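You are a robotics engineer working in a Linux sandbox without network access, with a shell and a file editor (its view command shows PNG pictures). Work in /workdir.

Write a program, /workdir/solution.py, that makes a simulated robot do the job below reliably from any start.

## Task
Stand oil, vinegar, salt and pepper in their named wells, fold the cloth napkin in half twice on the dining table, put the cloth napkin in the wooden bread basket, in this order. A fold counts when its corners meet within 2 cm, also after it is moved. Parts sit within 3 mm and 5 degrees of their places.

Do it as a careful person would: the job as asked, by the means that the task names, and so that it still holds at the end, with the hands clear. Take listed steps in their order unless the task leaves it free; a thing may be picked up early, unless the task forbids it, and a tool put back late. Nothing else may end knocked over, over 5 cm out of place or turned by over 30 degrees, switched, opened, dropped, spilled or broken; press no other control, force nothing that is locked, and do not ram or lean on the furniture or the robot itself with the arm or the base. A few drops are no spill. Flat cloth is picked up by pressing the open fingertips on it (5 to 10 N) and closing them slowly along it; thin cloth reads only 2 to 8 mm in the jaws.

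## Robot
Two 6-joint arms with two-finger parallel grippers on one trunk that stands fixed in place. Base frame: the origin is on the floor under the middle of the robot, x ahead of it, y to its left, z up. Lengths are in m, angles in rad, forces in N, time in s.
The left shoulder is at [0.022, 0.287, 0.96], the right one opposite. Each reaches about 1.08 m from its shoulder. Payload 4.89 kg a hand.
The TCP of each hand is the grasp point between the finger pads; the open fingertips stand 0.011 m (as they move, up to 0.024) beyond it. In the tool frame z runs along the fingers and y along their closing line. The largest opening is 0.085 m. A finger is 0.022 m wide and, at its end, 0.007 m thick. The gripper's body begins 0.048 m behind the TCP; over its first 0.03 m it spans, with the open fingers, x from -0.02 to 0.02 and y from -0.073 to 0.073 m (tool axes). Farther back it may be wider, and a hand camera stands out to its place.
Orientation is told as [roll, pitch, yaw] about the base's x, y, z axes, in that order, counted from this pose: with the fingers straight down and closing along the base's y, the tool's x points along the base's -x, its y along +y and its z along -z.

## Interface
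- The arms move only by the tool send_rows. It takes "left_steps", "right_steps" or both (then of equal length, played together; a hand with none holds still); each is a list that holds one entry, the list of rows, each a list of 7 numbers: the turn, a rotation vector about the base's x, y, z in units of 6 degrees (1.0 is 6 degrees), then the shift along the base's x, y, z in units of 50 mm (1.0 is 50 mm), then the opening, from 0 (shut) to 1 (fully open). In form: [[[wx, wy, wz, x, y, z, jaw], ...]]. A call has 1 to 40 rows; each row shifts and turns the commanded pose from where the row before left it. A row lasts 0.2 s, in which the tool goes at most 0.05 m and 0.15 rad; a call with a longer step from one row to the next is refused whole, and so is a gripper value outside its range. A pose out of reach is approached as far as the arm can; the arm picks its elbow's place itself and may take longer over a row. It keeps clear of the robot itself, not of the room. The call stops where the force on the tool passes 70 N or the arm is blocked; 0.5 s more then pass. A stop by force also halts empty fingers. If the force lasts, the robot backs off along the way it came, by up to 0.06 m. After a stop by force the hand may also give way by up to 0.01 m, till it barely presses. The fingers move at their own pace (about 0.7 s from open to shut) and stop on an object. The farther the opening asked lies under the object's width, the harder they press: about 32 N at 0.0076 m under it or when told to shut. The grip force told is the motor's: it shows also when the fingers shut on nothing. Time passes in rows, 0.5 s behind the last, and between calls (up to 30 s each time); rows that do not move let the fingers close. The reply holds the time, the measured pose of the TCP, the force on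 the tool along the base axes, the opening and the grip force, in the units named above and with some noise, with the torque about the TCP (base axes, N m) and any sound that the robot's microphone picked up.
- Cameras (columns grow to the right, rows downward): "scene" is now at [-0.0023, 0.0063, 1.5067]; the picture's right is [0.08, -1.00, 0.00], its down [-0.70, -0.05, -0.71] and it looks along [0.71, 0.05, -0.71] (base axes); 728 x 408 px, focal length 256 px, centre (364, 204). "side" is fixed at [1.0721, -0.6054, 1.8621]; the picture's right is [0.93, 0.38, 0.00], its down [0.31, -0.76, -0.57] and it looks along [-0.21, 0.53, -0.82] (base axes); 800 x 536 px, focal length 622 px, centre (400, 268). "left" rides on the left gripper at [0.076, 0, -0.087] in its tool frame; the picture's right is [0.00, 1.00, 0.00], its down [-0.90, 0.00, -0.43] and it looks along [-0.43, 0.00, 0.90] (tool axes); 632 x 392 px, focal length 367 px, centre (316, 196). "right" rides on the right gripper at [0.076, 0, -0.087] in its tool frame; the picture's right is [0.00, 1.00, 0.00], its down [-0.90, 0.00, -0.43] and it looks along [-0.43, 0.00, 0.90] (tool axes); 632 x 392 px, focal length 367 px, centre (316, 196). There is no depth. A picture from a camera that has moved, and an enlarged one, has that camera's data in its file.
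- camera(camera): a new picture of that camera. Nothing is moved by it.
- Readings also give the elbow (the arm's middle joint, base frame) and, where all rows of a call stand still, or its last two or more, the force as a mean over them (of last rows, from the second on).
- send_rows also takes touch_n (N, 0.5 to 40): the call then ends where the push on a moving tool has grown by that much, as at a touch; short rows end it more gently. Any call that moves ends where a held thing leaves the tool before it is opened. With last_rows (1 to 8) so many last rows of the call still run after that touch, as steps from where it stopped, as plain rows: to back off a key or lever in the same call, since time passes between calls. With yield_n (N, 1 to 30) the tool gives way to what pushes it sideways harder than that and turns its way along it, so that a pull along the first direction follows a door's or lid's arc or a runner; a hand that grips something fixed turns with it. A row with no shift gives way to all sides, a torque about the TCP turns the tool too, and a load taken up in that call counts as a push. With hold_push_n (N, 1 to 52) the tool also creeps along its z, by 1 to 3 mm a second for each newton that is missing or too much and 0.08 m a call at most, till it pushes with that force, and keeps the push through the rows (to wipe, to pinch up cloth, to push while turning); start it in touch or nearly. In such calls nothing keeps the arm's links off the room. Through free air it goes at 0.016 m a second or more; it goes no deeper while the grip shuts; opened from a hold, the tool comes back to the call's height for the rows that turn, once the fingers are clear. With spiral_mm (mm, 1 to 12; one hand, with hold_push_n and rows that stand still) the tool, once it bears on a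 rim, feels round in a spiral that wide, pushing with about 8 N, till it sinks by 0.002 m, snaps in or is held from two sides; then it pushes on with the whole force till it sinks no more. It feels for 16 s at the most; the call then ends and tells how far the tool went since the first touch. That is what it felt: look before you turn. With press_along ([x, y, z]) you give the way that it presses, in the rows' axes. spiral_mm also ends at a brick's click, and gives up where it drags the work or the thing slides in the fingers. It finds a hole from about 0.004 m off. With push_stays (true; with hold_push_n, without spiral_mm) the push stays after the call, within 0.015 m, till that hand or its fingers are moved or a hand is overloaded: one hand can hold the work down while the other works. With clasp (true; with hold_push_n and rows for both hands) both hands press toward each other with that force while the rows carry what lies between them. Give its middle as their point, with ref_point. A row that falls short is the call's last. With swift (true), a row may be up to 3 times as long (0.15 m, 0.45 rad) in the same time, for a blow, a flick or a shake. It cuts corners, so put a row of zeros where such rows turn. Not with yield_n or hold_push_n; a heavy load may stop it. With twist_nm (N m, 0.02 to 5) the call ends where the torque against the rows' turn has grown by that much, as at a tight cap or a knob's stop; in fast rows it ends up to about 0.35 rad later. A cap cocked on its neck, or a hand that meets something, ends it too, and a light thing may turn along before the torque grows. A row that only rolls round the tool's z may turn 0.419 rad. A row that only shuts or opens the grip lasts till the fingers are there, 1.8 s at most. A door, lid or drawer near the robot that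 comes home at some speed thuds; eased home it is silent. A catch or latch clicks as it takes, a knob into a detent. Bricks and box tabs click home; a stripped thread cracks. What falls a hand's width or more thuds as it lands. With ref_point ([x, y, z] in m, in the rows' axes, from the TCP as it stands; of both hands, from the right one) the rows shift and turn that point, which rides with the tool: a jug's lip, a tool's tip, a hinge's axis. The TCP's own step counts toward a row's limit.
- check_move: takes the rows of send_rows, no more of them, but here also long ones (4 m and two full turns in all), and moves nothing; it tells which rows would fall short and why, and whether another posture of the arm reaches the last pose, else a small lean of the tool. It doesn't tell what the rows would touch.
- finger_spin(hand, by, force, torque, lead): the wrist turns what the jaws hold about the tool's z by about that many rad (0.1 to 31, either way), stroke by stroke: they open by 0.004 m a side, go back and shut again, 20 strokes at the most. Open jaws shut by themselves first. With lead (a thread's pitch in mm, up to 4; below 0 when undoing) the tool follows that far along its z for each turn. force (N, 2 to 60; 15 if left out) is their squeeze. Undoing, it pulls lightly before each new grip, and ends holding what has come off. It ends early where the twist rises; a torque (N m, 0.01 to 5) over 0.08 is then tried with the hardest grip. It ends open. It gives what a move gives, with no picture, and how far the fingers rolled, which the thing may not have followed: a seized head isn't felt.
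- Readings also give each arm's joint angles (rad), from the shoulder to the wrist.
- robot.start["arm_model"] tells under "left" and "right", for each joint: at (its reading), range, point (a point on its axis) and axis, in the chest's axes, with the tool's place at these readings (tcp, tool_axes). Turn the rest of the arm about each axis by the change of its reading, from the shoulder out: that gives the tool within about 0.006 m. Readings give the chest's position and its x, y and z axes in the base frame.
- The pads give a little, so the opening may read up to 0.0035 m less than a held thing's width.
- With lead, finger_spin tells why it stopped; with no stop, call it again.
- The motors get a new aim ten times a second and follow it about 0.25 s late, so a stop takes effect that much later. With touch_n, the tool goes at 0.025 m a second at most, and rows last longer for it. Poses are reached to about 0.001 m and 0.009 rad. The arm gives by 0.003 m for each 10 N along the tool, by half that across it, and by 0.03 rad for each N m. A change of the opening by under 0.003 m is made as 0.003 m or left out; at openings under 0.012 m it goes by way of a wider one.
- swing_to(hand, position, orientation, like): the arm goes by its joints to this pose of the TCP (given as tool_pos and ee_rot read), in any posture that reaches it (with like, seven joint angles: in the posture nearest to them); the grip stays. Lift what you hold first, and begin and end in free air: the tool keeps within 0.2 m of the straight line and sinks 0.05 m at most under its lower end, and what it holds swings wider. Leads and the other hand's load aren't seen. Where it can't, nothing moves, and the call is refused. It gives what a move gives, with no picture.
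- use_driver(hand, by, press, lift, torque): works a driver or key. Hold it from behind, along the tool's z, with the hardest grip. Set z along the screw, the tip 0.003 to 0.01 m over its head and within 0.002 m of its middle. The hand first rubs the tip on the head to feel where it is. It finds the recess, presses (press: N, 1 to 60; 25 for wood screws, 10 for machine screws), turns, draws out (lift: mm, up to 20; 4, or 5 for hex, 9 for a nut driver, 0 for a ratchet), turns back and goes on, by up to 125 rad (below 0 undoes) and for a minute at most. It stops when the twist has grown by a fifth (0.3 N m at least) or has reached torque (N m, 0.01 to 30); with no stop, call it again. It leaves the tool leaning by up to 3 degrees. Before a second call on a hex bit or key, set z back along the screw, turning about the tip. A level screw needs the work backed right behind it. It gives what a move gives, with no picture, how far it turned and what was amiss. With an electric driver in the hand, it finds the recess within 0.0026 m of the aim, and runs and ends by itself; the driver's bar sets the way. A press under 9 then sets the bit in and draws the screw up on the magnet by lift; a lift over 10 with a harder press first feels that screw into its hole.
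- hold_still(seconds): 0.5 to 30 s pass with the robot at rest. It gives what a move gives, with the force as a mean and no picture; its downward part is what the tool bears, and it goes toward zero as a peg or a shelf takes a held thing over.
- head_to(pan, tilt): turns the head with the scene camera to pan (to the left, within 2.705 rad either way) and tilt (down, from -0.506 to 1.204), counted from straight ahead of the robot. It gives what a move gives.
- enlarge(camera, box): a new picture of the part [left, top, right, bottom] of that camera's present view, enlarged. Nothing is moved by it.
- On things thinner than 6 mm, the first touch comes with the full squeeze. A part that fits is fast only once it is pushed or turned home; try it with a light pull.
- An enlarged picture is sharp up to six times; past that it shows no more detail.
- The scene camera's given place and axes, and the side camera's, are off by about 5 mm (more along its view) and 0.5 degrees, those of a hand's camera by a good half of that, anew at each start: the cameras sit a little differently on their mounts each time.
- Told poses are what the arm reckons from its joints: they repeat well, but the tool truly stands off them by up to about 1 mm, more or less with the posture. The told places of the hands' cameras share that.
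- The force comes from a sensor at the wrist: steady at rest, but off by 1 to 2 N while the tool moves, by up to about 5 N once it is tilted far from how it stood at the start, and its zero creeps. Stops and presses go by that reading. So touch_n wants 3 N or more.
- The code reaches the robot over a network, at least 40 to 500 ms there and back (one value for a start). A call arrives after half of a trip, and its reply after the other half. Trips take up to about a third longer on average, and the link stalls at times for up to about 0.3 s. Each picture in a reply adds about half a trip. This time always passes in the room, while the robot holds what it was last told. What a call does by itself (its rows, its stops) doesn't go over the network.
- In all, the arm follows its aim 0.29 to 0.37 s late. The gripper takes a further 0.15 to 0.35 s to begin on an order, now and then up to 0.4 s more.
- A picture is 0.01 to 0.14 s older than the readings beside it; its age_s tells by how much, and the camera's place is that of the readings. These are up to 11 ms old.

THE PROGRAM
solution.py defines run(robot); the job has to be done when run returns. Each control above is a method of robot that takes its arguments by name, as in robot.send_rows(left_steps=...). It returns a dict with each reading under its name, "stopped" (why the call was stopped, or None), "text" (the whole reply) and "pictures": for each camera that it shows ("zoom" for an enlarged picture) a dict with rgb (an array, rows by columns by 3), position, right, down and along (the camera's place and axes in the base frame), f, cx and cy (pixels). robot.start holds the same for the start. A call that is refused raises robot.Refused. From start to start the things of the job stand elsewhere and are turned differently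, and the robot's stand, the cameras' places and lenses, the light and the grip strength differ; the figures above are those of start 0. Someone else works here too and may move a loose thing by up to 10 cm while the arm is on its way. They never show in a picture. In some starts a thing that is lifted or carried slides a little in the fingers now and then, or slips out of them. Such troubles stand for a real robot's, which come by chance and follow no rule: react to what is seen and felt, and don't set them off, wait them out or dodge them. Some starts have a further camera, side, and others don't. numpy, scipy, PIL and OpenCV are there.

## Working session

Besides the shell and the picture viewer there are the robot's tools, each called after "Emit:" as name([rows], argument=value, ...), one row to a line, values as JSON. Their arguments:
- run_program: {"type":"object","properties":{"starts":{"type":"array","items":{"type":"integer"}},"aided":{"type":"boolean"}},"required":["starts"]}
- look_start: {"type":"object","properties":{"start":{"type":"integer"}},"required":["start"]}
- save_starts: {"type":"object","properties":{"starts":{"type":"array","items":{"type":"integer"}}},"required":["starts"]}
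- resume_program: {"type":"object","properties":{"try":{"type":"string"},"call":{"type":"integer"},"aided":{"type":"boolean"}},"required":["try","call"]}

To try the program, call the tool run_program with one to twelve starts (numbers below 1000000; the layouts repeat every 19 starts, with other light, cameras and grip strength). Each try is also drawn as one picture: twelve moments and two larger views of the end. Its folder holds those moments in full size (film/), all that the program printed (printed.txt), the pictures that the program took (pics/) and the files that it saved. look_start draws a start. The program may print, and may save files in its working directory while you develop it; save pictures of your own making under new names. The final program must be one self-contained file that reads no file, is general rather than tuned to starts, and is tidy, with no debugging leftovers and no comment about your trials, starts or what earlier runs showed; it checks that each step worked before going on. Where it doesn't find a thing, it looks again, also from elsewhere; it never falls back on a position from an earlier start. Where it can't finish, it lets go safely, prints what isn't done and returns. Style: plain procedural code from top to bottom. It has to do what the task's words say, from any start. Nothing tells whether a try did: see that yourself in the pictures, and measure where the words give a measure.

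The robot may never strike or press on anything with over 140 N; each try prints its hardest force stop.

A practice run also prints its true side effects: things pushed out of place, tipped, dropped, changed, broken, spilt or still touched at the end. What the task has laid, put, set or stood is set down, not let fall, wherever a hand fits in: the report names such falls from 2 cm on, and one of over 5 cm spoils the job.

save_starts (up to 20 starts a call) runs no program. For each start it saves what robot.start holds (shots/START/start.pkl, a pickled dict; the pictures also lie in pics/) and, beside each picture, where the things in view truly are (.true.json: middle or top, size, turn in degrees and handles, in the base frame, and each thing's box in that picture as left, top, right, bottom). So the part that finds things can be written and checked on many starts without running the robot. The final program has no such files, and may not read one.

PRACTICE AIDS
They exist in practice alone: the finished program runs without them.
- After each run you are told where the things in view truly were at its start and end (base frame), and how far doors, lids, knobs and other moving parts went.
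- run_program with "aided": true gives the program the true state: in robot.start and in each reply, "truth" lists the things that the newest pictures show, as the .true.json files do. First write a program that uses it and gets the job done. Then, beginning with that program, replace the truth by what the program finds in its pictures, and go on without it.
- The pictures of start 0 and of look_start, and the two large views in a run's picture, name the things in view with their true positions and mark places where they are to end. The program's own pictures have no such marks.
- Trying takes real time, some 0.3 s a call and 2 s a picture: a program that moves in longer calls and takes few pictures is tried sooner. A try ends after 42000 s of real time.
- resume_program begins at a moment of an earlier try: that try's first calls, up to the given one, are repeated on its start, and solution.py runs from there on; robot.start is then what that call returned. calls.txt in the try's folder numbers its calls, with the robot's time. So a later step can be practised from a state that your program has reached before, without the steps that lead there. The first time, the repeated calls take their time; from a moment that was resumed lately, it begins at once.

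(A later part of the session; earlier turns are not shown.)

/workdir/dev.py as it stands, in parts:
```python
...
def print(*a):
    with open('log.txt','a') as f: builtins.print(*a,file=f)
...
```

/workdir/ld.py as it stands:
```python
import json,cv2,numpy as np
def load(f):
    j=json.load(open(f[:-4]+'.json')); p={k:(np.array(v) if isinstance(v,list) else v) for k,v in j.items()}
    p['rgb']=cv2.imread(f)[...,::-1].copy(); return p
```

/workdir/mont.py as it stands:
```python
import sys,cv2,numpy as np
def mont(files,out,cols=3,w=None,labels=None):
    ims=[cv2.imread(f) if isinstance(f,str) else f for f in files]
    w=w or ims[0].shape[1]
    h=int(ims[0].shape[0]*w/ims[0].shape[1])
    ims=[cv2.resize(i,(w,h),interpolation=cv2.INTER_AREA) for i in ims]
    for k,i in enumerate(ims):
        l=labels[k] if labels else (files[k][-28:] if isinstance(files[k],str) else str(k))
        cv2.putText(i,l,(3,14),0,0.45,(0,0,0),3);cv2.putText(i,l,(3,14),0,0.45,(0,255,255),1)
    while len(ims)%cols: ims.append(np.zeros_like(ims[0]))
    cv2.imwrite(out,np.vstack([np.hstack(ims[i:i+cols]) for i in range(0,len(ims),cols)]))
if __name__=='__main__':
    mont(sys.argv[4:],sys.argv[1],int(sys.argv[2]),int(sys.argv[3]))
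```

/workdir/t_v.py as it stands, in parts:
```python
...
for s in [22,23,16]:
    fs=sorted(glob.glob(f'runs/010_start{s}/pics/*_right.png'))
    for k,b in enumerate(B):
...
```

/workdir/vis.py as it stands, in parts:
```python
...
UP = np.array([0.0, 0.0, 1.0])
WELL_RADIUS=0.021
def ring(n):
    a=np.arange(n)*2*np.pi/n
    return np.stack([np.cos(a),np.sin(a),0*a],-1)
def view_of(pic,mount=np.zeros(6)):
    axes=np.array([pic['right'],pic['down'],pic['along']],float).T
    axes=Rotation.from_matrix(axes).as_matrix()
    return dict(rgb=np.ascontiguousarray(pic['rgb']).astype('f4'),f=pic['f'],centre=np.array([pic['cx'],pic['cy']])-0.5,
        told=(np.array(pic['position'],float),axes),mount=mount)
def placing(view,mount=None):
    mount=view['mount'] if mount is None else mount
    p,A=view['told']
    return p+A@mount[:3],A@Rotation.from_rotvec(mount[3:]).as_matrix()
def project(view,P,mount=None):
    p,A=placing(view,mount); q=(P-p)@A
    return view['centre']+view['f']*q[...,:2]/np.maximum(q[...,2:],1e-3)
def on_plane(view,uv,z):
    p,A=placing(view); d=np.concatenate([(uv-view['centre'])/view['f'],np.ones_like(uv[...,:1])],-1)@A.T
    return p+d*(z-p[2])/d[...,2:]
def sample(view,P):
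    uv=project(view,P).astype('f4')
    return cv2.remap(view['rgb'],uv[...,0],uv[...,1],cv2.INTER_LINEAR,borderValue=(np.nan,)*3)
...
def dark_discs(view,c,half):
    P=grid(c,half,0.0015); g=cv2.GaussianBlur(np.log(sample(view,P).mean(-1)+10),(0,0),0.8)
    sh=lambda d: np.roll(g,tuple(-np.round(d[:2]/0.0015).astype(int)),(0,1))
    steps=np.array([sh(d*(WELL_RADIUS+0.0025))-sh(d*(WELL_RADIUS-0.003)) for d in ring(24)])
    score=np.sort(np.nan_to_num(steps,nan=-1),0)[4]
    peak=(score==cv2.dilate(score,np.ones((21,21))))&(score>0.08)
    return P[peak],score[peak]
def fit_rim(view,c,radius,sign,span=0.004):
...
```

View /workdir/my/a.png

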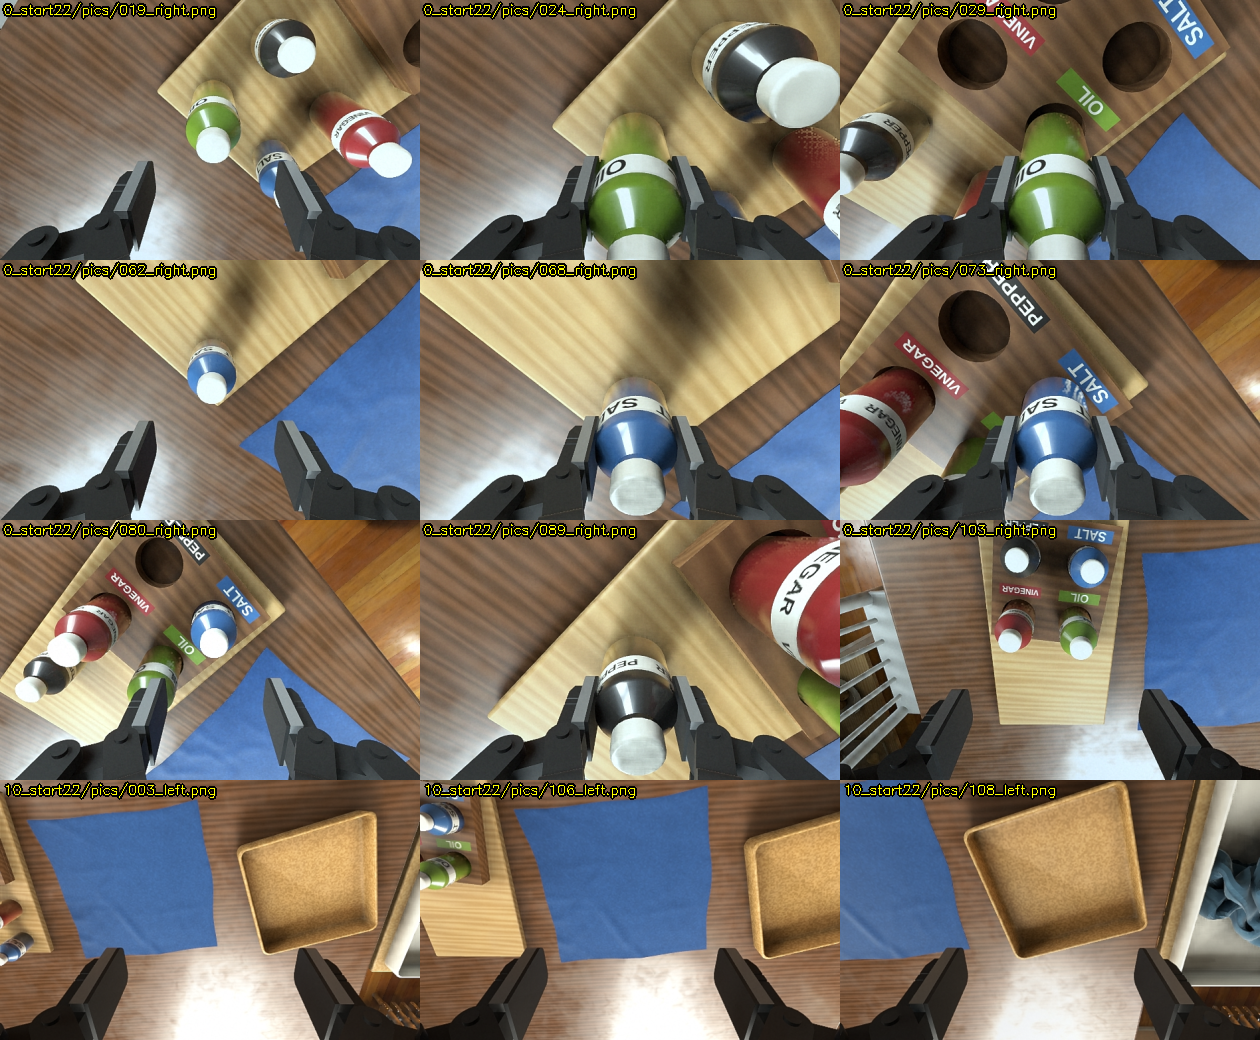

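```bash
cd /workdir && cat > t_geo.py <<'E'
from vis import *
from ld import load
import glob,pickle
np.set_printoptions(precision=2,suppress=True,linewidth=200)
T=np.array([[.7625,-.204,.792],[.7625,-.276,.792],[.6925,-.204,.792],[.6925,-.276,.792]])
B=np.array([(.925,-.285,.866),(.85,-.195,.866),(.925,-.195,.841),(.85,-.285,.841)])
def adj(views,marks,guess):
    def misses(x):
        P=np.c_[x[6:].reshape(-1,2),np.full(len(guess),.792)]
        return np.concatenate([(project(views[i],P[k],x[:6])-uv)/0.3 for i,k,uv in marks]+[x[:3]/0.003,x[3:6]/0.005])
    x=least_squares(misses,np.r_[np.zeros(6),guess[:,:2].ravel()],x_scale=0.001).x
    return x[:6],np.c_[x[6:].reshape(-1,2),np.full(len(guess),.792)]
def edges(view,top,R,H,span):
    dirs=ring(72); eye=placing(view)[0]
    near=dirs@(eye-top)>0
    c=top-UP*H*near[:,None]
    r=R+np.arange(-span,span,0.0001)
    g=sample(view,c[:,None]+dirs[:,None]*r[None,:,None]).min(-1)
    slope=np.nan_to_num(-np.gradient(cv2.GaussianBlur(g,(0,0),sigmaX=3,sigmaY=0.01),axis=1))
    k=slope.argmax(1); good=(k>0)&(k<len(r)-1)&(slope.max(1)>0.4*np.percentile(slope.max(1),75))
    return project(view,(c+dirs*r[k,None])[good]),near[good]
M={}
for s in [6,16,20,21,22,23,24,25,26,44]:
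    fs=sorted(glob.glob(f'runs/010_start{s}/pics/*_right.png'))
    views=[view_of(load(f)) for f in fs[1:5]]; marks=[]
    for i,v in enumerate(views):
        P,sc=dark_discs(v,(0.8,-0.25,0.79),0.25)
        for p in P[np.argsort(-sc)[:4]]:
            r=fit_rim(v,p,WELL_RADIUS,1); k=np.linalg.norm(T-p,axis=1).argmin()
            marks.append((i,k,project(v,r[0])))
    m,W=adj(views,marks,T); M[s]=(m,W); print(s,m*1000,(W-T).mean(0)*1000)
    for k,b in enumerate(B):
        vs=[view_of(load(f),m) for f in (fs[5],fs[6],fs[8+5*k])]
        x=np.r_[b,0.0107,0.009]
        for span in(0.004,0.002,0.0015):
            E=[edges(v,x[:3],x[3],x[4],span) for v in vs]
            def res(x): return np.concatenate([np.linalg.norm(on_plane(v,uv,(x[2]-x[4]*near)[:,None])[:,:2]-x[:2],axis=1)-x[3] for v,(uv,near) in zip(vs,E)])*1000
            fit=least_squares(res,x,x_scale=0.001,loss='cauchy',f_scale=0.3); x=fit.x
        print('    ',k,(x[:3]-b)*1000,x[3:]*1000,len(fit.fun),'%.2f'%np.median(abs(fit.fun)),end='')
    print()
pickle.dump(M,open('my/mounts2.pkl','wb'))
E
python t_geo.py
```

```text
6 [ 0.67 -0.11 -1.23 -1.44  3.84  0.55] [-0.83 -0.17  0.  ]
     0 [-0.34  0.13 -0.98] [10.85  9.35] 175 0.12     1 [-0.71 -0.52 -0.15] [10.85  9.05] 209 0.10     2 [-0.89 -0.19 -0.37] [10.9   9.21] 200 0.10     3 [-0.3  -0.08 -1.26] [11.01  8.32] 198 0.10
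16 [-2.61 -0.49 -1.23  3.03  7.27 -0.32] [-0.79 -0.88  0.  ]
     0 [ 0.02 -0.67 -1.57] [10.88  8.73] 183 0.20     1 [-0.14 -0.93 -1.05] [10.9   8.64] 208 0.10     2 [-0.5  -1.05 -0.25] [10.76  9.28] 194 0.15     3 [ 0.12 -0.76 -2.19] [11.01  8.13] 206 0.19
20 [ 1.05  1.73  0.15 -1.78  2.59 10.43] [-0.35  0.48  0.  ]
     0 [ 0.19 -0.5  -1.03] [10.85  9.3 ] 176 0.22     1 [ 0.76  0.85 -2.13] [10.99  9.51] 210 0.10     2 [ 1.05 -0.06 -1.63] [10.96  9.25] 196 0.12     3 [-0.02  0.01 -3.13] [11.17  4.95] 186 0.13
21 [-0.15  0.21  4.94 -2.77 -5.08 -1.89] [-0.19  0.7   0.  ]
     0 [ 0.69  0.47 -1.42] [10.93  9.33] 181 0.11     1 [ 0.59  0.78 -1.57] [10.97  9.19] 212 0.19     2 [ 1.01  0.88 -2.05] [10.96  9.46] 202 0.12     3 [ 0.4   0.62 -1.81] [11.06  8.47] 203 0.11
22 [-2.54  0.24 -1.39 -0.56 -1.46 -0.18] [ 0.19 -0.09  0.  ]
     0 [ 0.62 -0.11 -1.17] [10.88  9.21] 182 0.10     1 [ 0.89  0.37 -2.2 ] [10.98  9.07] 211 0.10     2 [ 0.83  0.02 -1.5 ] [10.88  9.46] 209 0.10     3 [ 0.57 -0.03 -1.42] [11.    8.36] 199 0.10
23 [-2.55 -2.86  4.31 -2.75 -2.29  0.67] [-0.55 -0.18  0.  ]
     0 [-0.02 -0.37 -0.43] [10.84  9.55] 176 0.10     1 [-0.24 -0.52 -0.2 ] [10.86  9.42] 206 0.10     2 [-0.1  -0.45 -0.  ] [10.86  9.78] 188 0.10     3 [ 0.17 -0.48 -1.76] [11.    8.77] 196 0.10
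24 [ 2.46 -1.95  1.55 -1.93 -2.55 -1.42] [-0.43  1.07  0.  ]
     0 [-0.37  0.85 -0.27] [10.78  9.39] 180 0.12     1 [-0.06  1.09 -1.34] [10.89  9.45] 208 0.10     2 [ 0.05  1.   -1.15] [10.93  9.55] 188 0.10     3 [-0.14  0.83 -1.08] [11.03  7.91] 195 0.11
25 [ 4.02  0.91 -1.81  1.25 -1.09  0.06] [-1.26 -0.32  0.  ]
     0 [-0.73 -0.53 -1.25] [11.1   8.58] 180 0.11     1 [-0.76 -0.71 -0.79] [10.99  9.32] 204 0.11     2 [-0.82 -0.61 -0.75] [11.    9.19] 196 0.10     3 [-0.55 -0.56 -2.53] [11.19  8.13] 202 0.10
26 [-1.41 -0.21  3.04  5.12  1.81 -2.29] [-0.46  0.69  0.  ]
     0 [ 0.33  1.02 -1.87] [10.9   8.98] 182 0.10     1 [-0.39  0.31 -0.57] [10.8   8.99] 211 0.10     2 [-0.08  0.86 -1.63] [10.81  9.25] 202 0.10     3 [ 0.22  0.67 -2.21] [11.02  8.08] 198 0.10
44 [ 0.93 -0.36  0.87 -5.11  3.57 -3.68] [-0.6   0.55  0.  ]
     0 [ 0.06  0.78 -1.36] [10.83  9.15] 190 0.10     1 [-0.19  0.43 -0.87] [10.86  8.98] 215 0.11     2 [ 0.31  1.01 -2.05] [10.87  9.41] 207 0.11     3 [ 0.12  0.58 -1.66] [10.95  8.39] 204 0.10
```

```bash
cd /workdir && cut -c1-260 runs/011_start6/log.txt | head -30; echo; cut -c1-260 runs/011_start44/log.txt | head -30; python - <<'E'
import json,glob
for s in range(19):
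    t=json.load(open(glob.glob(f'shots/{s}/pics/*scene.true.json')[0])); t=t['things'] if isinstance(t,dict) else t
    print(s,[(o.get('centre',o.get('top')),o.get('yaw')) for o in t if 'basket' in o['name']])
E
```

```text
('v', 65, 8, 45, 0)
  stopped SHORT right [ 0.9105 -0.0428  0.9   ] [ 0.8915 -0.0615  0.9075]
  stopped SHORT right [ 0.9105 -0.0428  0.78  ] [ 0.9058 -0.047   0.801 ]
  hold 8.4 [ 0.9052 -0.0468  0.7746] [-1.0, -0.2, 15.2] 0.0259 None
  push 11.1 [0.8599 0.4203 0.7877] [-0.3, -0.3, 0.3] 0.0 None
     R [-2.8, -0.4, 24.6]
  push 12.7 [0.86   0.4273 0.7881] [-0.2, -2.5, 0.4] 0.0 None
     R [-2.7, 0.0, 24.5]
  push 14.4 [0.8587 0.4344 0.788 ] [0.2, -5.6, 0.6] 0.0 None
     R [-2.9, 0.0, 24.3]
  push 16.1 [0.8583 0.4421 0.7872] [0.6, -8.0, -1.2] 0.0 None
     R [-3.8, 2.7, 23.9]
  push 17.8 [0.8574 0.4486 0.7872] [1.1, -11.1, -0.8] 0.0 None
     R [-2.8, 6.1, 23.9]
  push 20.4 [0.8574 0.4606 0.788 ] [0.0, -0.1, 0.1] 0.0 None
     R [-1.9, 4.7, 24.1]
pushed0 t 20.4 l [0.8574 0.4606 0.788 ] w0.0 g22.5 F[0.0, -0.1, 0.1] r [ 0.9068 -0.0438  0.7742] w0.0266 g2.7 F[-1.9, 4.7, 24.1]
      [[0.689, -0.112, 0.751], [0.982, -0.08, 0.751], [0.967, 0.208, 0.751], [0.677, 0.192, 0.751]] top 0.764 open 0.97 {}
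  stopped: stopped in row 4 (right hand): the held thing left the tool; the commanded pose is now the measured one
  stopped SHORT left [0.8578 0.4556 0.888 ] [0.8584 0.4571 0.8597]
  stopped SHORT right [ 0.9068 -0.0438  0.9242] [ 0.9034 -0.0477  0.8335]
{'name': 'wooden bread basket', 'top': [0.801, 0.37, 0.754], 'size': [0.214, 0.214], 'yaw': -98.0}
pushed t 26.4 l [0.7998 0.251  1.0497] w0.085 g0.0 F[-0.6, -0.2, -0.2] r [ 0.6996 -0.2001  1.0503] w0.0248 g0.1 F[0.0, 0.6, -0.5]
      [[0.687, -0.112, 0.751], [0.988, -0.088, 0.751], [0.967, 0.208, 0.751], [0.677, 0.192, 0.751]] top 0.761 open 0.99 {}
  shut right 48.8 534 [ 0.8361 -0.0695  0.7751] [-0.7, 0.4, 7.1] first 0.0022 7.1 0.0022 7.1
  shut left 48.8 534 [0.8243 0.1702 0.7738] [1.2, 0.2, 7.1] first 0.0022 15.6 0.0022 15.6
GAP 1 NR-FR [ 3 -2] NL-FL [-8  0] FL-FR [-14 301] NL-NR [-25 303] top 0.762 max 304
fold1 t 67.1 l [0.7095 0.0444 1.0006] w0.0853 g0.0 F[-0.3, 0.3, -0.6] r [ 0.5999 -0.3496  1.0511] w0.0853 g0.0 F[-0.5, 0.2, -0.1]
      [[0.85, -0.102, 0.751], [0.847, -0.1, 0.753], [0.833, 0.201, 0.751], [0.825, 0.201, 0.751]] top 0.762 open 0.52 {}

('lift', 65, 8, 45, 0)
  stopped SHORT right [ 0.9105 -0.0428  0.9   ] [ 0.8896 -0.0581  0.9073]
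  stopped SHORT right [ 0.9105 -0.0428  0.78  ] [ 0.9037 -0.048   0.8117]
  rim 8.3 [0.8635 0.4383 0.7887] [-0.9, 1.3, -0.2] 0.0053 None
  hold 10.3 [ 0.9039 -0.0479  0.7757] [-0.1, 0.0, 0.1] 0.0255 None
  push 12.9 [0.8626 0.4451 0.7973] [0.2, -1.6, -4.0] 0.0048 None
     R [-3.0, -0.8, 22.6]
  push 14.1 [0.8625 0.4511 0.7967] [0.8, -5.8, -3.4] 0.0048 None
     R [-3.1, 1.6, 22.3]
  push 15.2 [0.8623 0.4582 0.797 ] [1.2, -8.5, -2.8] 0.0048 None
     R [-3.2, 4.1, 22.0]
  push 17.3 [0.8622 0.4701 0.7965] [0.4, 0.7, -2.7] 0.0048 None
     R [-2.9, 3.6, 21.5]
  push 18.4 [0.8609 0.4776 0.7964] [0.0, 0.6, -2.4] 0.0048 None
     R [-3.0, 3.5, 21.9]
  push 20.3 [0.8607 0.4856 0.7959] [0.0, 0.2, -3.4] 0.0048 None
     R [-2.3, 3.1, 21.3]
pushed0 t 20.3 l [0.8607 0.4856 0.7959] w0.0048 g38.1 F[0.0, 0.2, -3.4] r [ 0.9049 -0.0453  0.7752] w0.0252 g1.9 F[-2.3, 3.1, 21.3]
      [[0.687, -0.117, 0.751], [0.981, -0.086, 0.751], [0.961, 0.206, 0.751], [0.67, 0.187, 0.751]] top 0.762 open 0.98 {}
  stopped SHORT left [0.8611 0.4807 0.8884] [0.8617 0.4821 0.8627]
  stopped SHORT right [ 0.9049 -0.0453  0.9252] [ 0.9029 -0.0489  0.8354]
{'name': 'wooden bread basket', 'top': [0.791, 0.385, 0.754], 'size': [0.214, 0.214], 'yaw': -101.0}
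pushed t 28.0 l [0.7992 0.2499 1.05  ] w0.0848 g0.0 F[0.6, 1.7, -0.8] r [ 0.6999 -0.1994  1.0496] w0.0244 g0.1 F[-0.1, 0.1, 0.2]
      [[0.685, -0.117, 0.751], [0.986, -0.089, 0.751], [0.961, 0.206, 0.751], [0.67, 0.187, 0.751]] top 0.761 open 0.99 {}
  shut right 43.7 479 [ 0.834  -0.0725  0.7753] [0.5, -0.4, 8.3] first 0.002 14.6 0.002 14.6
  shut left 43.7 479 [0.8186 0.1661 0.7747] [0.4, 2.1, 6.6] first 0.002 9.4 0.002 9.4
GAP 1 NR-FR [ 2 -2] NL-FL [-6  0] FL-FR [-18 301] NL-NR [-26 303] top 0.762 max 304
fold1 t 59.6 l [0.7095 0.0451 0.9992] w0.0851 g0.0 F[-0.5, 1.8, -1.2] r [ 0.5997 -0.3502  1.0508] w0.0848 g0.1 F[0.3, 0.3, -0.3]
      [[0.848, -0.107, 0.751], [0.846, -0.105, 0.753], [0.828, 0.196, 0.751], [0.822, 0.196, 0.751]] top 0.762 open 0.52 {}
0 [([0.824, 0.378, 0.754], -54.0), ([0.824, 0.378, 0.77], -54.0)]
1 [([0.828, 0.387, 0.754], -104.0), ([0.828, 0.387, 0.77], -104.0)]
2 [([0.8, 0.367, 0.754], -72.0)]
3 [([0.808, 0.389, 0.754], -73.0)]
4 [([0.771, 0.339, 0.754], -75.0)]
5 [([0.789, 0.403, 0.754], -66.0)]
6 [([0.793, 0.338, 0.754], -101.0), ([0.793, 0.338, 0.77], -101.0)]
7 [([0.778, 0.388, 0.754], -64.0)]
8 [([0.781, 0.388, 0.754], -119.0)]
9 [([0.773, 0.377, 0.754], -112.0)]
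10 [([0.746, 0.381, 0.754], -83.0), ([0.746, 0.381, 0.77], -83.0)]
11 [([0.82, 0.366, 0.754], -85.0), ([0.82, 0.366, 0.77], -85.0)]
12 [([0.751, 0.364, 0.754], -91.0), ([0.751, 0.364, 0.77], -91.0)]
13 [([0.745, 0.385, 0.754], -87.0), ([0.745, 0.385, 0.77], -87.0)]
14 [([0.768, 0.347, 0.754], -93.0)]
15 [([0.797, 0.402, 0.754], -113.0)]
16 [([0.787, 0.354, 0.754], -113.0)]
17 [([0.799, 0.374, 0.754], -114.0)]
18 [([0.755, 0.343, 0.754], -97.0), ([0.755, 0.343, 0.77], -97.0)]
```

```bash
cd /workdir && grep -n -E "^(oil|vinegar|salt|pepper)|  grip " runs/010_*/log.txt | awk '/grip/ && !/0\.03[89]/ {print prev; print} {prev=$0}' | cut -c1-200; for s in 6 16 20 21 23 24 25 26 44; do echo == $s; tail -n 12 runs/010_start$s/printed.txt | cut -c1-300; done | head -40; grep -h -A8 "0\.0 [0-9.]* None" runs/010_start2[0-6]/log.txt | cut -c1-220 | head -30
```

```text
runs/010_start6/log.txt:50:salt cellar [ 0.925 -0.195  0.803] [0.925, -0.195, 0.803] 0
runs/010_start6/log.txt:51:  grip 112.0 [ 0.9253 -0.1948  0.8173] [0.005, -0.003, 0.778] [0.3, 0.4, 0.8] 0.0 22.3 None 
== 6
== 16
== 20
== 21
== 23
== 24
== 25
== 26
== 44
  over 65.9 [ 0.7653 -0.2749  0.8573] [-0.007, 0.004, 0.787] [0.0, 0.0, 1.1] 0.0 25.8 None 
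   {'name': 'vinegar cruet', 'centre': [0.85, -0.193, 0.816], 'size': [0.04, 0.04, 0.1], 'yaw': -1.0, 'tilt': 0, 'foot_top_z': [0.766, 0.866]}
salt cellar [ 0.925 -0.195  0.803] [0.925, -0.195, 0.803] 0
  grip 78.1 [ 0.9252 -0.1951  0.8177] [-0.002, -0.003, 0.787] [0.2, -0.5, 0.7] 0.0391 31.6 None 
  up 79.8 [ 0.925  -0.1951  0.9283] [-0.003, 0.007, 0.787] [-0.1, 0.0, -0.8] 0.0391 31.1 None 
  over 83.4 [ 0.693  -0.2037  0.8489] [-0.002, -0.004, 0.778] [0.3, 0.4, -0.4] 0.0391 31.4 None 
   {'name': 'salt cellar', 'centre': [0.693, -0.204, 0.834], 'size': [0.04, 0.04, 0.075], 'yaw': -1.0, 'tilt': 0, 'foot_top_z': [0.797, 0.872]}
  stopped: stopped in row 3 (right hand): the force on the tool changed by as much as was asked; the commanded pose now lies on the row's line, as far along as the tool got
  down 84.9 [ 0.6928 -0.2037  0.8437] [0.0, -0.002, 0.78] [0.4, 0.2, 1.1] 0.0391 31.9 stopped in row 3 (right hand): the force on the tool changed by as much as was asked; the commanded pose now lies on the row's line, a
```

```bash
cd /workdir && python - <<'E'
import pickle
s=pickle.load(open('shots/0/start.pkl','rb'))
for k,v in s.items():
    if k not in('pictures','text'): print(k,str(v)[:900])
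E
head -30 runs/010_start22/calls.txt | cut -c1-160
```

```text
stopped None
t 0.0
left_tool_pos [0.6351, 0.1159, 1.0452]
left_ee_rot [0.0, 0.0, 0.0]
left_force [0.0, 0.0, 0.0]
left_moment [0.0, 0.0, 0.0]
left_grip_width 0.0853
left_grasp_force 0.1
left_joint angles [0.279, 0.363, 0.0, 1.388, 1.749, 1.571, 0.279]
left_elbow [0.203, 0.3719, 1.3569]
right_tool_pos [0.5084, -0.3637, 1.0906]
right_ee_rot [0.002, 0.0, -0.002]
right_force [0.0, 0.0, 0.0]
right_moment [0.0, 0.0, 0.0]
right_grip_width 0.0853
right_grasp_force 0.0
right_joint angles [-0.178, -0.136, 0.0, 1.831, 1.695, 1.569, -0.176]
right_elbow [0.0051, -0.403, 1.3809]
chest position [0.0001, 0.0001, 0.96]
chest axes [[1.0, 0.0, 0.0], [0.0, 1.0, 0.0], [0.0, 0.0, 1.0]]
head pan, tilt [0.075, 0.784]
arm_model {'left': {'at': [0.27855, 0.3632, 0.0, 1.38719, 1.74952, 1.57097, 0.27873], 'range': [[-2.96706, 2.96706], [-1.65806, 1.95477], [0.0, 0.0], [0.03491, 2.86234], [-1.15192, 4.76475], [-2.96706, 2.96706], [-3.05433, 3.05433]], 'point': [[0.06, 0.42, 0.0], [0.0221, 0.2873, 0.0], [0.0221, 0.2873, 0.0], [0.2032, 0.3718, 0.3973], [0.5741, 0.2657, 0.3273], [0.5391, 0.1436, 0.3273], [0.6352, 0.1161, 0.2272]], 'axis': [[0.0, 0.0, -1.0], [0.275, 0.9615, 0.0], [0.0, 0.0, 0.0], [0.275, 0.9615, 0.0], [-0.275, -0.9615, 0.0], [0.9615, -0.275, -0.0008], [0.0007, -0.0004, 1.0]], 'slides': [False, False, False, False, False, False, False], 'tcp': [0.6351, 0.1162, 0.0852], 'tool_axes': [[-1.0, -0.0002, 0.0007], [-0.0002, 1.0, 0.0004], [-0.0007, 0.0004, -1.0]]}, 'right': {'at': [-0.1775, -0.13561, 0.0, 1.83033, 1.69454, 1.56888, -0.17541], 'range': [[-2.96706, 2.96706], [-1.65806, 1.95477], [0.0, 0.0], [0.03
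1 2.0 s send_rows
2 2.4 s camera
3 2.9 s camera
4 4.8 s send_rows
5 5.2 s camera
6 8.5 s send_rows
7 8.9 s camera
8 14.5 s send_rows
9 14.9 s camera
10 18.3 s send_rows
11 18.7 s camera
12 21.2 s send_rows
13 21.6 s camera
14 22.1 s camera
15 23.9 s send_rows
16 24.3 s camera
17 26.3 s send_rows
18 27.9 s send_rows
19 30.2 s send_rows
20 30.6 s camera
21 32.6 s send_rows
22 34.9 s send_rows
23 36.5 s send_rows
24 36.9 s camera
25 38.6 s send_rows
26 57.2 s send_rows
27 58.6 s send_rows
28 60.4 s send_rows
29 62.2 s send_rows
30 62.6 s camera
```

```bash
cd /workdir && sed -n 50,62p runs/010_start6/log.txt | cut -c1-260; ls runs/010_start6/pics/*.png | sed -n 22,34p; python - <<'E'
import pickle,numpy as np
for s in range(20):
    d=pickle.load(open(f'shots/{s}/start.pkl','rb'))
    print(s,d['left_tool_pos'],d['left_ee_rot'],d['right_tool_pos'],d['right_ee_rot'],d['head pan, tilt'],list(d['pictures']),d['pictures']['left']['f'],d['pictures']['left']['rgb'].shape)
m=d['arm_model']['right']; print(m)
E
```

```text
salt cellar [ 0.925 -0.195  0.803] [0.925, -0.195, 0.803] 0
  grip 112.0 [ 0.9253 -0.1948  0.8173] [0.005, -0.003, 0.778] [0.3, 0.4, 0.8] 0.0 22.3 None 
  up 114.5 [ 0.9248 -0.1947  0.9281] [-0.002, 0.0, 0.787] [-0.5, 0.9, -0.5] 0.0 22.3 None 
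  over 118.8 [ 0.6917 -0.2041  0.8488] [0.0, 0.002, 0.787] [0.1, 0.4, 0.8] 0.0 22.5 None 
   {'name': 'salt cellar', 'centre': [0.854, -0.193, 0.803], 'size': [0.04, 0.04, 0.075], 'yaw': 16.0, 'tilt': 0, 'foot_top_z': [0.766, 0.841]}
pepper pot [ 0.85  -0.285  0.803] [0.85, -0.285, 0.803] 0
  grip 133.1 [ 0.8502 -0.2847  0.8183] [0.0, 0.0, 0.787] [0.1, 0.3, 0.6] 0.0392 27.8 None 
  up 135.5 [ 0.8501 -0.2857  0.9279] [0.0, 0.0, 0.787] [0.8, 0.3, -1.0] 0.0392 27.5 None 
  over 139.4 [ 0.6924 -0.2756  0.8493] [0.001, 0.0, 0.779] [0.2, 0.7, -0.7] 0.0392 28.0 None 
   {'name': 'pepper pot', 'centre': [0.692, -0.276, 0.834], 'size': [0.04, 0.04, 0.075], 'yaw': -1.0, 'tilt': 0, 'foot_top_z': [0.797, 0.872]}
  stopped: stopped in row 4 (right hand): the force on the tool changed by as much as was asked; the commanded pose now lies on the row's line, as far along as the tool got
  down 141.6 [ 0.6926 -0.2755  0.8442] [0.001, 0.0, 0.779] [-0.3, 1.5, 1.0] 0.0392 27.5 stopped in row 4 (right hand): the force on the tool changed by as much as was asked; the commanded pose now lies on the row's line, as far along as the tool got 
  stopped: stopped in row 5 (right hand): it sank and bears again, or is held from two sides; the commanded pose is now the measured one
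runs/010_start6/pics/061_right.png
runs/010_start6/pics/063_right.png
runs/010_start6/pics/068_right.png
runs/010_start6/pics/073_right.png
runs/010_start6/pics/077_right.png
runs/010_start6/pics/078_right.png
runs/010_start6/pics/080_right.png
runs/010_start6/pics/085_right.png
runs/010_start6/pics/090_right.png
runs/010_start6/pics/097_right.png
runs/010_start6/pics/099_right.png
runs/010_start6/pics/102_left.png
runs/010_start6/pics/104_left.png
0 [0.6351, 0.1159, 1.0452] [0.0, 0.0, 0.0] [0.5084, -0.3637, 1.0906] [0.002, 0.0, -0.002] [0.075, 0.784] ['scene', 'right', 'left', 'side'] 367.0 (392, 632, 3)
1 [0.6182, 0.0987, 1.0147] [0.0, 0.0, 0.0] [0.5446, -0.3826, 1.0556] [-0.002, 0.002, 0.002] [0.101, 0.791] ['scene', 'right', 'left', 'side'] 367.0 (392, 632, 3)
2 [0.5532, 0.0893, 1.085] [0.0, 0.0, 0.0] [0.6452, -0.4249, 1.0393] [0.0, 0.0, 0.0] [-0.009, 0.733] ['scene', 'right', 'left', 'side'] 367.0 (392, 632, 3)
3 [0.6025, 0.1543, 1.1066] [0.0, 0.0, 0.002] [0.6402, -0.45, 1.011] [0.0, -0.001, -0.001] [0.082, 0.785] ['scene', 'right', 'left', 'side'] 367.0 (392, 632, 3)
4 [0.5498, 0.1086, 1.116] [0.0, 0.0, 0.0] [0.5713, -0.3641, 1.0424] [0.001, 0.0, 0.0] [0.044, 0.757] ['scene', 'right', 'left', 'side'] 367.0 (392, 632, 3)
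5 [0.5563, 0.0694, 1.0728] [0.0, -0.002, 0.0] [0.5332, -0.3076, 1.089] [0.0, 0.0, 0.0] [0.077, 0.749] ['scene', 'right', 'left', 'side'] 367.0 (392, 632, 3)
6 [0.5773, 0.1452, 1.0431] [0.002, 0.002, -0.002] [0.5277, -0.4334, 1.0567] [0.0, 0.0, 0.0] [-0.002, 0.771] ['scene', 'right', 'left', 'side'] 367.0 (392, 632, 3)
7 [0.5409, 0.1469, 1.0962] [0.0, 0.0, 0.0] [0.536, -0.3187, 1.0429] [0.0, 0.0, 0.0] [0.003, 0.749] ['scene', 'right', 'left', 'side'] 367.0 (392, 632, 3)
8 [0.5453, 0.1312, 1.056] [0.0, 0.0, 0.0] [0.5371, -0.3005, 1.0271] [-0.002, 0.002, 0.002] [0.129, 0.81] ['scene', 'right', 'left', 'side'] 367.0 (392, 632, 3)
9 [0.5499, 0.1086, 1.064] [0.0, 0.0, 0.0] [0.6082, -0.434, 1.1058] [0.0, 0.0, 0.0] [0.005, 0.742] ['scene', 'right', 'left', 'side'] 367.0 (392, 632, 3)
10 [0.5445, 0.1334, 1.0333] [0.0, 0.0, 0.0] [0.5396, -0.375, 1.0255] [-0.003, -0.002, 0.0] [0.101, 0.771] ['scene', 'right', 'left', 'side'] 367.0 (392, 632, 3)
11 [0.6775, 0.2045, 1.0374] [-0.002, 0.0, 0.002] [0.5753, -0.4622, 1.0581] [0.0, -0.002, 0.0] [0.037, 0.756] ['scene', 'right', 'left', 'side'] 367.0 (392, 632, 3)
12 [0.5388, 0.157, 1.0125] [0.0, -0.001, 0.0] [0.5507, -0.3848, 1.0562] [-0.003, 0.0, 0.001] [0.138, 0.798] ['scene', 'right', 'left', 'side'] 367.0 (392, 632, 3)
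13 [0.6428, 0.1976, 1.0484] [0.0, 0.0, -0.002] [0.5423, -0.3688, 1.1064] [-0.004, -0.002, 0.0] [0.188, 0.593] ['scene', 'right', 'left', 'side'] 367.0 (392, 632, 3)
14 [0.5536, 0.0862, 1.1098] [-0.002, 0.0, 0.0] [0.6269, -0.4638, 1.04] [0.0, 0.0, -0.002] [0.065, 0.763] ['scene', 'right', 'left', 'side'] 367.0 (392, 632, 3)
15 [0.5525, 0.0941, 1.0398] [0.0, 0.0, 0.0] [0.5079, -0.3783, 1.0394] [-0.003, -0.002, 0.0] [0.058, 0.757] ['scene', 'right', 'left', 'side'] 367.0 (392, 632, 3)
16 [0.5435, 0.1373, 1.1061] [0.0, 0.0, 0.0] [0.6022, -0.4295, 1.0252] [0.0, 0.0, 0.0] [0.087, 0.794] ['scene', 'right', 'left', 'side'] 367.0 (392, 632, 3)
17 [0.5418, 0.1433, 1.1005] [0.0, 0.0, 0.0] [0.5589, -0.38, 1.0379] [-0.002, 0.0, 0.0] [0.051, 0.771] ['scene', 'right', 'left', 'side'] 367.0 (392, 632, 3)
18 [0.5454, 0.1294, 1.0792] [0.0, 0.0, 0.0] [0.6816, -0.3947, 1.0619] [-0.002, -0.002, 0.0] [0.031, 0.745] ['scene', 'right', 'left', 'side'] 367.0 (392, 632, 3)
19 [0.5541, 0.0839, 1.0622] [0.0, 0.0, 0.0] [0.6942, -0.3842, 1.0525] [-0.003, 0.0, 0.0] [0.058, 0.763] ['scene', 'right', 'left', 'side'] 367.0 (392, 632, 3)
{'at': [-0.15499, 0.32306, 0.0, 1.42279, 1.7462, 1.57341, -0.15551], 'range': [[-2.96706, 2.96706], [-1.65806, 1.95477], [0.0, 0.0], [0.03491, 2.86234], [-1.15192, 4.76475], [-2.96706, 2.96706], [-3.05433, 3.05433]], 'point': [[0.06, -0.42, 0.0], [0.0813, -0.2837, 0.0], [0.0813, -0.2837, 0.0], [0.1944, -0.4339, 0.403], [0.5757, -0.4935, 0.3347], [0.5954, -0.3681, 0.3347], [0.6942, -0.3838, 0.2348]], 'axis': [[0.0, 0.0, 1.0], [0.1544, 0.988, 0.0], [0.0, 0.0, 0.0], [0.1544, 0.988, 0.0], [-0.1544, -0.988, 0.0], [-0.988, 0.1544, -0.0003], [-0.0001, -0.0027, -1.0]], 'slides': [False, False, False, False, False, False, False], 'tcp': [0.6941, -0.3842, 0.0927], 'tool_axes': [[-1.0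, -0.0005, 0.0001], [-0.0005, 1.0, -0.0027], [-0.0001, -0.0027, -1.0]]}
```

```bash
cd /workdir && R=runs/010_start22 && python mont.py my/a.png 3 420 $R/pics/132_zoom.png $R/pics/147_zoom.png $R/pics/124_left.png $R/pics/140_left.png $R/pics/155_left.png runs/010_start6/pics/104_left.png $(ls runs/010_start16/pics/*_left.png | sed -n 4p) $(ls runs/010_start23/pics/*_left.png | sed -n 4p) $(ls runs/010_start26/pics/*_left.png | sed -n 4p); ls $R/film
```

```text
00_0s.png
01_21s.png
02_33s.png
03_62s.png
04_79s.png
05_96s.png
06_114s.png
07_137s.png
08_175s.png
09_217s.png
10_243s.png
11_275s.png
```

View /workdir/my/a.png

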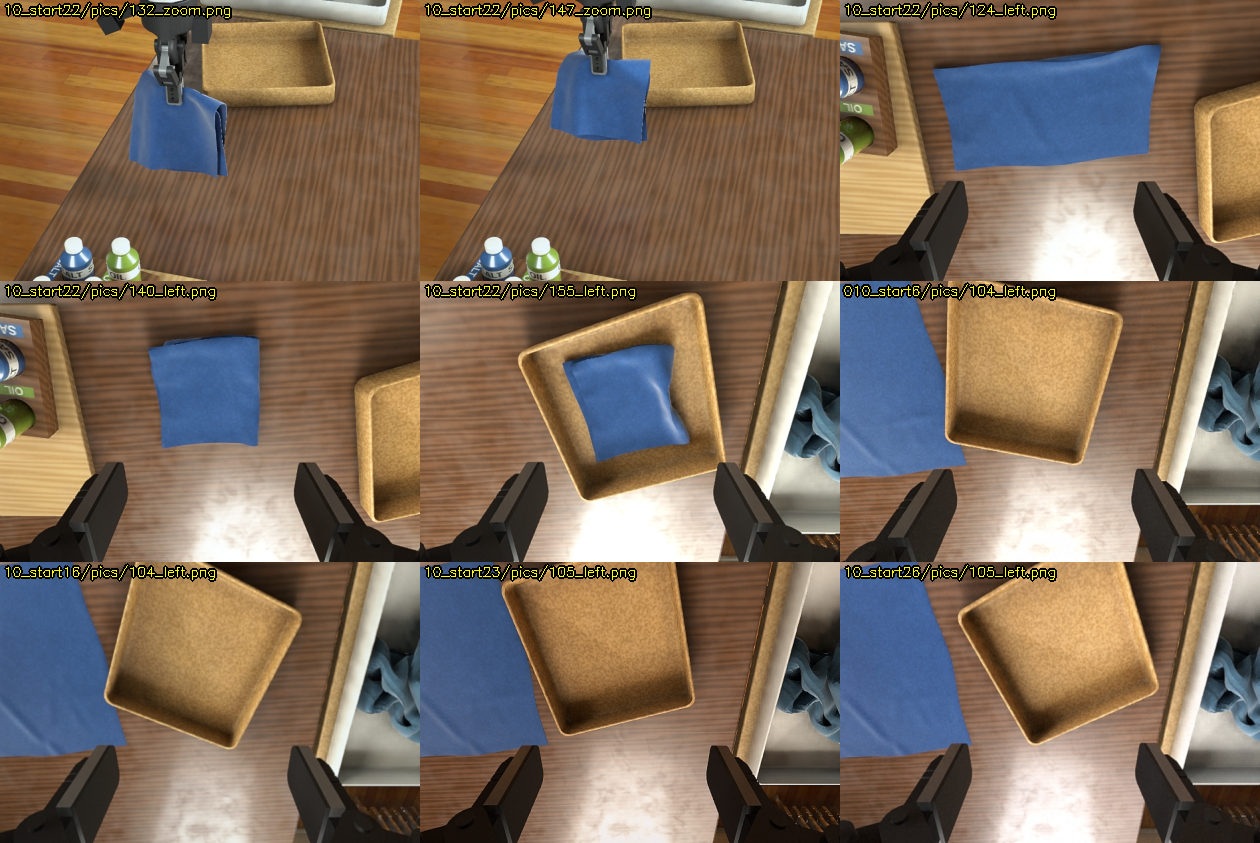

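```bash
cd /workdir && cat > main.py <<'E'
"""Stand oil, vinegar, salt and pepper in their wells, fold the napkin in half twice and lay it in the basket.

Everything is found and measured with the two hand cameras. A hand's turn is counted from "fingers straight
down, closing along y"; the hand's own axes are then ahead, left and up. Lengths are in m, angles in rad.
"""
import cv2
import numpy as np
from scipy.optimize import least_squares
from scipy.spatial.transform import Rotation

UP = np.array([0.0, 0.0, 1.0])
HANDS = ("left", "right")

# The hands.
WIDE = 0.085
FINGERTIP = 0.0245                            # the shut fingertips stand this far beyond the TCP
CAMERA = np.array([-0.076, 0.0, 0.087])       # from the TCP, in the hand's axes
CLEAR_SIGHT = np.array([0.31, 0.0, -0.95])    # through the middle of the part of the picture that no finger hides

# The things.
USUAL_TABLE_HEIGHT = 0.75                     # only to aim the first looks; the height is then measured
BOTTLE_HEIGHT = {"oil": 0.099, "vinegar": 0.099, "salt": 0.074, "pepper": 0.074}
BOTTLE_RADIUS, CAP_RADIUS, CAP_HEIGHT = 0.020, 0.0109, 0.0092
WELL_RADIUS, WELL_DEPTH, WELL_TO_LABEL = 0.021, 0.018, 0.032
STAND_HEIGHT, BOARD_HEIGHT = 0.026, 0.016
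BASKET_HALF, BASKET_WALL, BASKET_HEIGHT, BASKET_FLOOR = 0.115, 0.008, 0.040, 0.004

# Spots that a hand looks at, with its yaw, to search the part of the table that the arms can reach.
SEARCH = {"left": [((0.80, 0.15), 0.0), ((0.78, 0.35), 0.0), ((0.75, -0.03), -0.4), ((0.62, 0.20), 0.0)],
          "right": [((0.80, -0.25), 0.0), ((0.80, -0.30), 0.6), ((0.75, 0.00), 0.4), ((0.62, -0.25), 0.0)]}

state = {}


class Stuck(Exception):
    """A step could not be done."""


# ---------------------------------------------------------------- geometry

def unit(vector):
    return vector / np.linalg.norm(vector)


def level(vector):
    return np.asarray(vector) * [1, 1, 0]


def heading(angle):
    angle = np.asarray(angle, float)
    return np.stack([np.cos(angle), np.sin(angle), 0 * angle], -1)


def bearing(vector):
    return np.arctan2(vector[..., 1], vector[..., 0])


def ring(count):
    return heading(np.arange(count) * 2 * np.pi / count)


def at_height(point, z):
    return np.array([point[0], point[1], z])


def facing(yaw=0.0, lean=0.0):
    """A hand's turn; a positive lean points the fingers ahead."""
    return Rotation.from_euler("ZY", [yaw, -lean])


# ---------------------------------------------------------------- moving

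def reading(hand, name):
    return state["reply"][f"{hand}_{name}"]


def tcp(hand):
    return np.array(reading(hand, "tool_pos"))


def turn(hand):
    return Rotation.from_euler("xyz", reading(hand, "ee_rot"))


def spare_reach(hand, place, rotation):
    """How much of the upper arm's and the forearm's length is left with the TCP in this pose."""
    wrist = place + rotation.apply(UP) * 0.242 - state["shoulder"][hand]
    ahead = np.sqrt(max(wrist[0] ** 2 + wrist[1] ** 2 - 0.134 ** 2, 0.0)) - 0.1
    return 0.813 - np.hypot(ahead, wrist[2])


def within_reach(hand, place, rotation):
    while spare_reach(hand, place, rotation) < 0.002 and np.linalg.norm(level(place)) > 0.4:
        place = place - 0.002 * unit(level(place - state["shoulder"][hand]))
    return place


def follow(paths, **options):
    """Play a list of (place, turn, opening) for each hand, a row each. Returns why it stopped, or None."""
    rows = {hand: [] for hand in paths}
    last = {hand: (tcp(hand), turn(hand)) for hand in paths}
    for poses in zip(*paths.values()):
        legs = {hand: (pose[0] - last[hand][0], (pose[1] * last[hand][1].inv()).as_rotvec())
                for hand, pose in zip(paths, poses)}
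        cuts = 1 + int(max(max(np.linalg.norm(shift) / 0.045, np.linalg.norm(spin) / 0.14)
                           for shift, spin in legs.values()))
        for hand, pose in zip(paths, poses):
            shift, spin = legs[hand]
            row = [*spin / cuts / np.radians(6), *shift / cuts / 0.05, min(pose[2] / WIDE, 1.0)]
            rows[hand] += [[float(value) for value in row]] * cuts
            last[hand] = pose
            state["opening"][hand] = pose[2]
    for first in range(0, max(map(len, rows.values())), 40):
        steps = {f"{hand}_steps": [rows[hand][first:first + 40]] for hand in rows}
        state["reply"] = state["robot"].send_rows(**steps, **options)
        if state["reply"]["stopped"]:
            break
    return state["reply"]["stopped"]


def slide(goals, step=0.04, spin_step=0.12, **options):
    """Move each hand straight to its (place, turn, opening); None keeps the opening. Returns why it stopped."""
    spins = {hand: (goal[1] * turn(hand).inv()).as_rotvec() for hand, goal in goals.items()}
    count = 1 + int(max(max(np.linalg.norm(goal[0] - tcp(hand)) / step, np.linalg.norm(spins[hand]) / spin_step)
                        for hand, goal in goals.items()))
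    paths = {}
    for hand, (place, _, opening) in goals.items():
        opening = state["opening"][hand] if opening is None else opening
        paths[hand] = [(tcp(hand) + (place - tcp(hand)) * part, Rotation.from_rotvec(spins[hand] * part) * turn(hand),
                        opening) for part in np.arange(1, count + 1) / count]
    return follow(paths, **options)


def travel(goals, step=0.04):
    """Move empty hands through free air, and make sure that they arrive."""
    for _ in range(3):
        slide(goals, step)
        if all(np.linalg.norm(tcp(hand) - goal[0]) < 0.004 for hand, goal in goals.items()):
            return
    raise Stuck("a hand did not get where it was sent")


def set_opening(hand, opening):
    follow({hand: [(tcp(hand), turn(hand), opening)]})


def rise(*hands):
    """Take the hands up to where their fingers clear everything on the table."""
    z = state["table"] + 0.165
    goals = {hand: (within_reach(hand, at_height(tcp(hand), z), turn(hand)), turn(hand), None)
             for hand in hands if tcp(hand)[2] < z - 0.02}
    if goals:
        travel(goals, step=0.03)


def park(*hands):
    rise(*hands)
    travel({hand: (at_height(state["shoulder"][hand] + [0.52, 0, 0], state["table"] + 0.3), facing(), WIDE)
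            for hand in hands})


# ---------------------------------------------------------------- cameras

def view_of(picture, mount, opening):
    """A picture with the place that it was taken from; the fingers are blanked out."""
    rgb = np.array(picture["rgb"], np.float32)[..., :3]
    rows, columns = np.indices(rgb.shape[:2])
    low = (rows - picture["cy"]) / picture["f"]
    aside = abs(columns - picture["cx"]) / picture["f"]
    rgb[(low > 0.08 + 0.6 * opening) & (aside > opening * 4 - 0.03)] = np.nan
    axes = np.array([picture["right"], picture["down"], picture["along"]], float).T
    return {"rgb": rgb, "f": picture["f"], "centre": np.array([picture["cx"], picture["cy"]]) - 0.5,
            "position": np.array(picture["position"], float), "axes": Rotation.from_matrix(axes), "mount": mount}


def look(hand):
    picture = state["robot"].camera(camera=hand)["pictures"][hand]
    return view_of(picture, state["mount"][hand], reading(hand, "grip_width"))


def look_at(hand, spot, distance, yaw=0.0, lean=0.0):
    rotation = facing(yaw, lean)
    place = spot - rotation.apply(CAMERA + CLEAR_SIGHT * distance)
    place[2] = max(place[2], state["table"] + 0.165)
    rise(hand)
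    travel({hand: (within_reach(hand, place, rotation), rotation, WIDE)})
    return look(hand)


def searching(hand, z):
    """Views of the table from one place after another, each with the spot that it is aimed at."""
    for spot, yaw in SEARCH[hand]:
        spot = at_height(spot, z)
        yield look_at(hand, spot, 0.5, yaw, 0.15), spot


def eye(view):
    """The camera's place and axes, corrected by how it sits on its mount."""
    return (view["position"] + view["axes"].apply(view["mount"][:3]),
            (view["axes"] * Rotation.from_rotvec(view["mount"][3:])).as_matrix())


def project(view, points):
    place, axes = eye(view)
    local = (points - place) @ axes
    return view["centre"] + view["f"] * local[..., :2] / np.maximum(local[..., 2:], 1e-3)


def on_plane(view, pixels, z):
    place, axes = eye(view)
    rays = np.concatenate([(pixels - view["centre"]) / view["f"], np.ones_like(pixels[..., :1])], -1) @ axes.T
    return place + rays * (z - place[2]) / rays[..., 2:]


def colours(view, points):
    """The colours seen at a table (rows by columns) of points; NaN where they are out of sight."""
    pixels = project(view, points).astype(np.float32)
    return cv2.remap(view["rgb"], pixels[..., 0], pixels[..., 1], cv2.INTER_LINEAR, borderValue=(np.nan,) * 3)


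def grid(centre, half, pitch, yaw=0.0):
    ticks = np.arange(-round(half / pitch), round(half / pitch) + 1) * pitch
    return centre + ticks[:, None, None] * heading(yaw) + ticks[None, :, None] * heading(yaw + np.pi / 2)


def peaks(points, score, least, most=6):
    """The points where the score is highest nearby, best first."""
    score = np.nan_to_num(score).astype(np.float32)
    best = (score == cv2.dilate(score, np.ones((15, 15), np.uint8))) & (score > least)
    return points[best][np.argsort(-score[best])[:most]]


def radial_edges(view, centres, radius, span, rising):
    """Where the brightness steps on each spoke of a circle, and on which spokes it does so clearly."""
    spokes = ring(len(centres))
    radii = radius + np.arange(-span, span, 0.0001)
    light = colours(view, centres[:, None] + spokes[:, None] * radii[:, None])
    light = light.mean(-1) if rising else -light.min(-1)
    slope = np.nan_to_num(np.gradient(cv2.GaussianBlur(light, (0, 0), sigmaX=3.5, sigmaY=0.01), axis=1))
    where, strength = slope.argmax(1), slope.max(1)
    clear = (where > 0) & (where < len(radii) - 1) & (strength > max(0.3 * np.percentile(strength, 75), 0.2))
    return centres + spokes * radii[where, None], clear


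def calibrate(hand, views, marks, measure):
    """Find how a camera sits on its mount from several views of marks on one level plane; returns the marks."""
    marks = np.array(marks)
    for _ in range(2):
        seen = [(view, index, measure(view, mark)) for view in views for index, mark in enumerate(marks)]
        seen = [(view, index, project(view, point)) for view, index, point in seen if point is not None]

        def unpack(values):
            return np.c_[values[7:].reshape(-1, 2), np.full(len(marks), values[6])]

        def misses(values):
            points = unpack(values)
            pixels = [project({**view, "mount": values[:6]}, points[index]) - pixel for view, index, pixel in seen]
            return np.r_[np.ravel(pixels) / 0.3, values[:3] / 0.003, values[3:6] / 0.005]

        if len(seen) < 2.5 * len(marks):
            return None
        fit = least_squares(misses, np.r_[state["mount"][hand], marks[0, 2], marks[:, :2].ravel()],
                            x_scale=0.001, loss="soft_l1", f_scale=2)
        marks = unpack(fit.x)
        for view in views:
            view["mount"] = fit.x[:6]
    if np.median(abs(fit.fun)) > 3:
        return None
    state["mount"][hand] = fit.x[:6]
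    return marks


# ---------------------------------------------------------------- seeing wells and bottles

def tinted(rgb, name):
    """Where the colour is that of the named bottle and of its label on the stand."""
    red, green, blue = np.moveaxis(rgb + 8, -1, 0)
    if name == "oil":
        return (green > 1.04 * red) & (green > 1.25 * blue)
    if name == "vinegar":
        return (red > 1.6 * green) & (green - blue < 0.12 * (red - green))
    if name == "salt":
        return (blue > 1.35 * red) & (blue > 1.08 * green)
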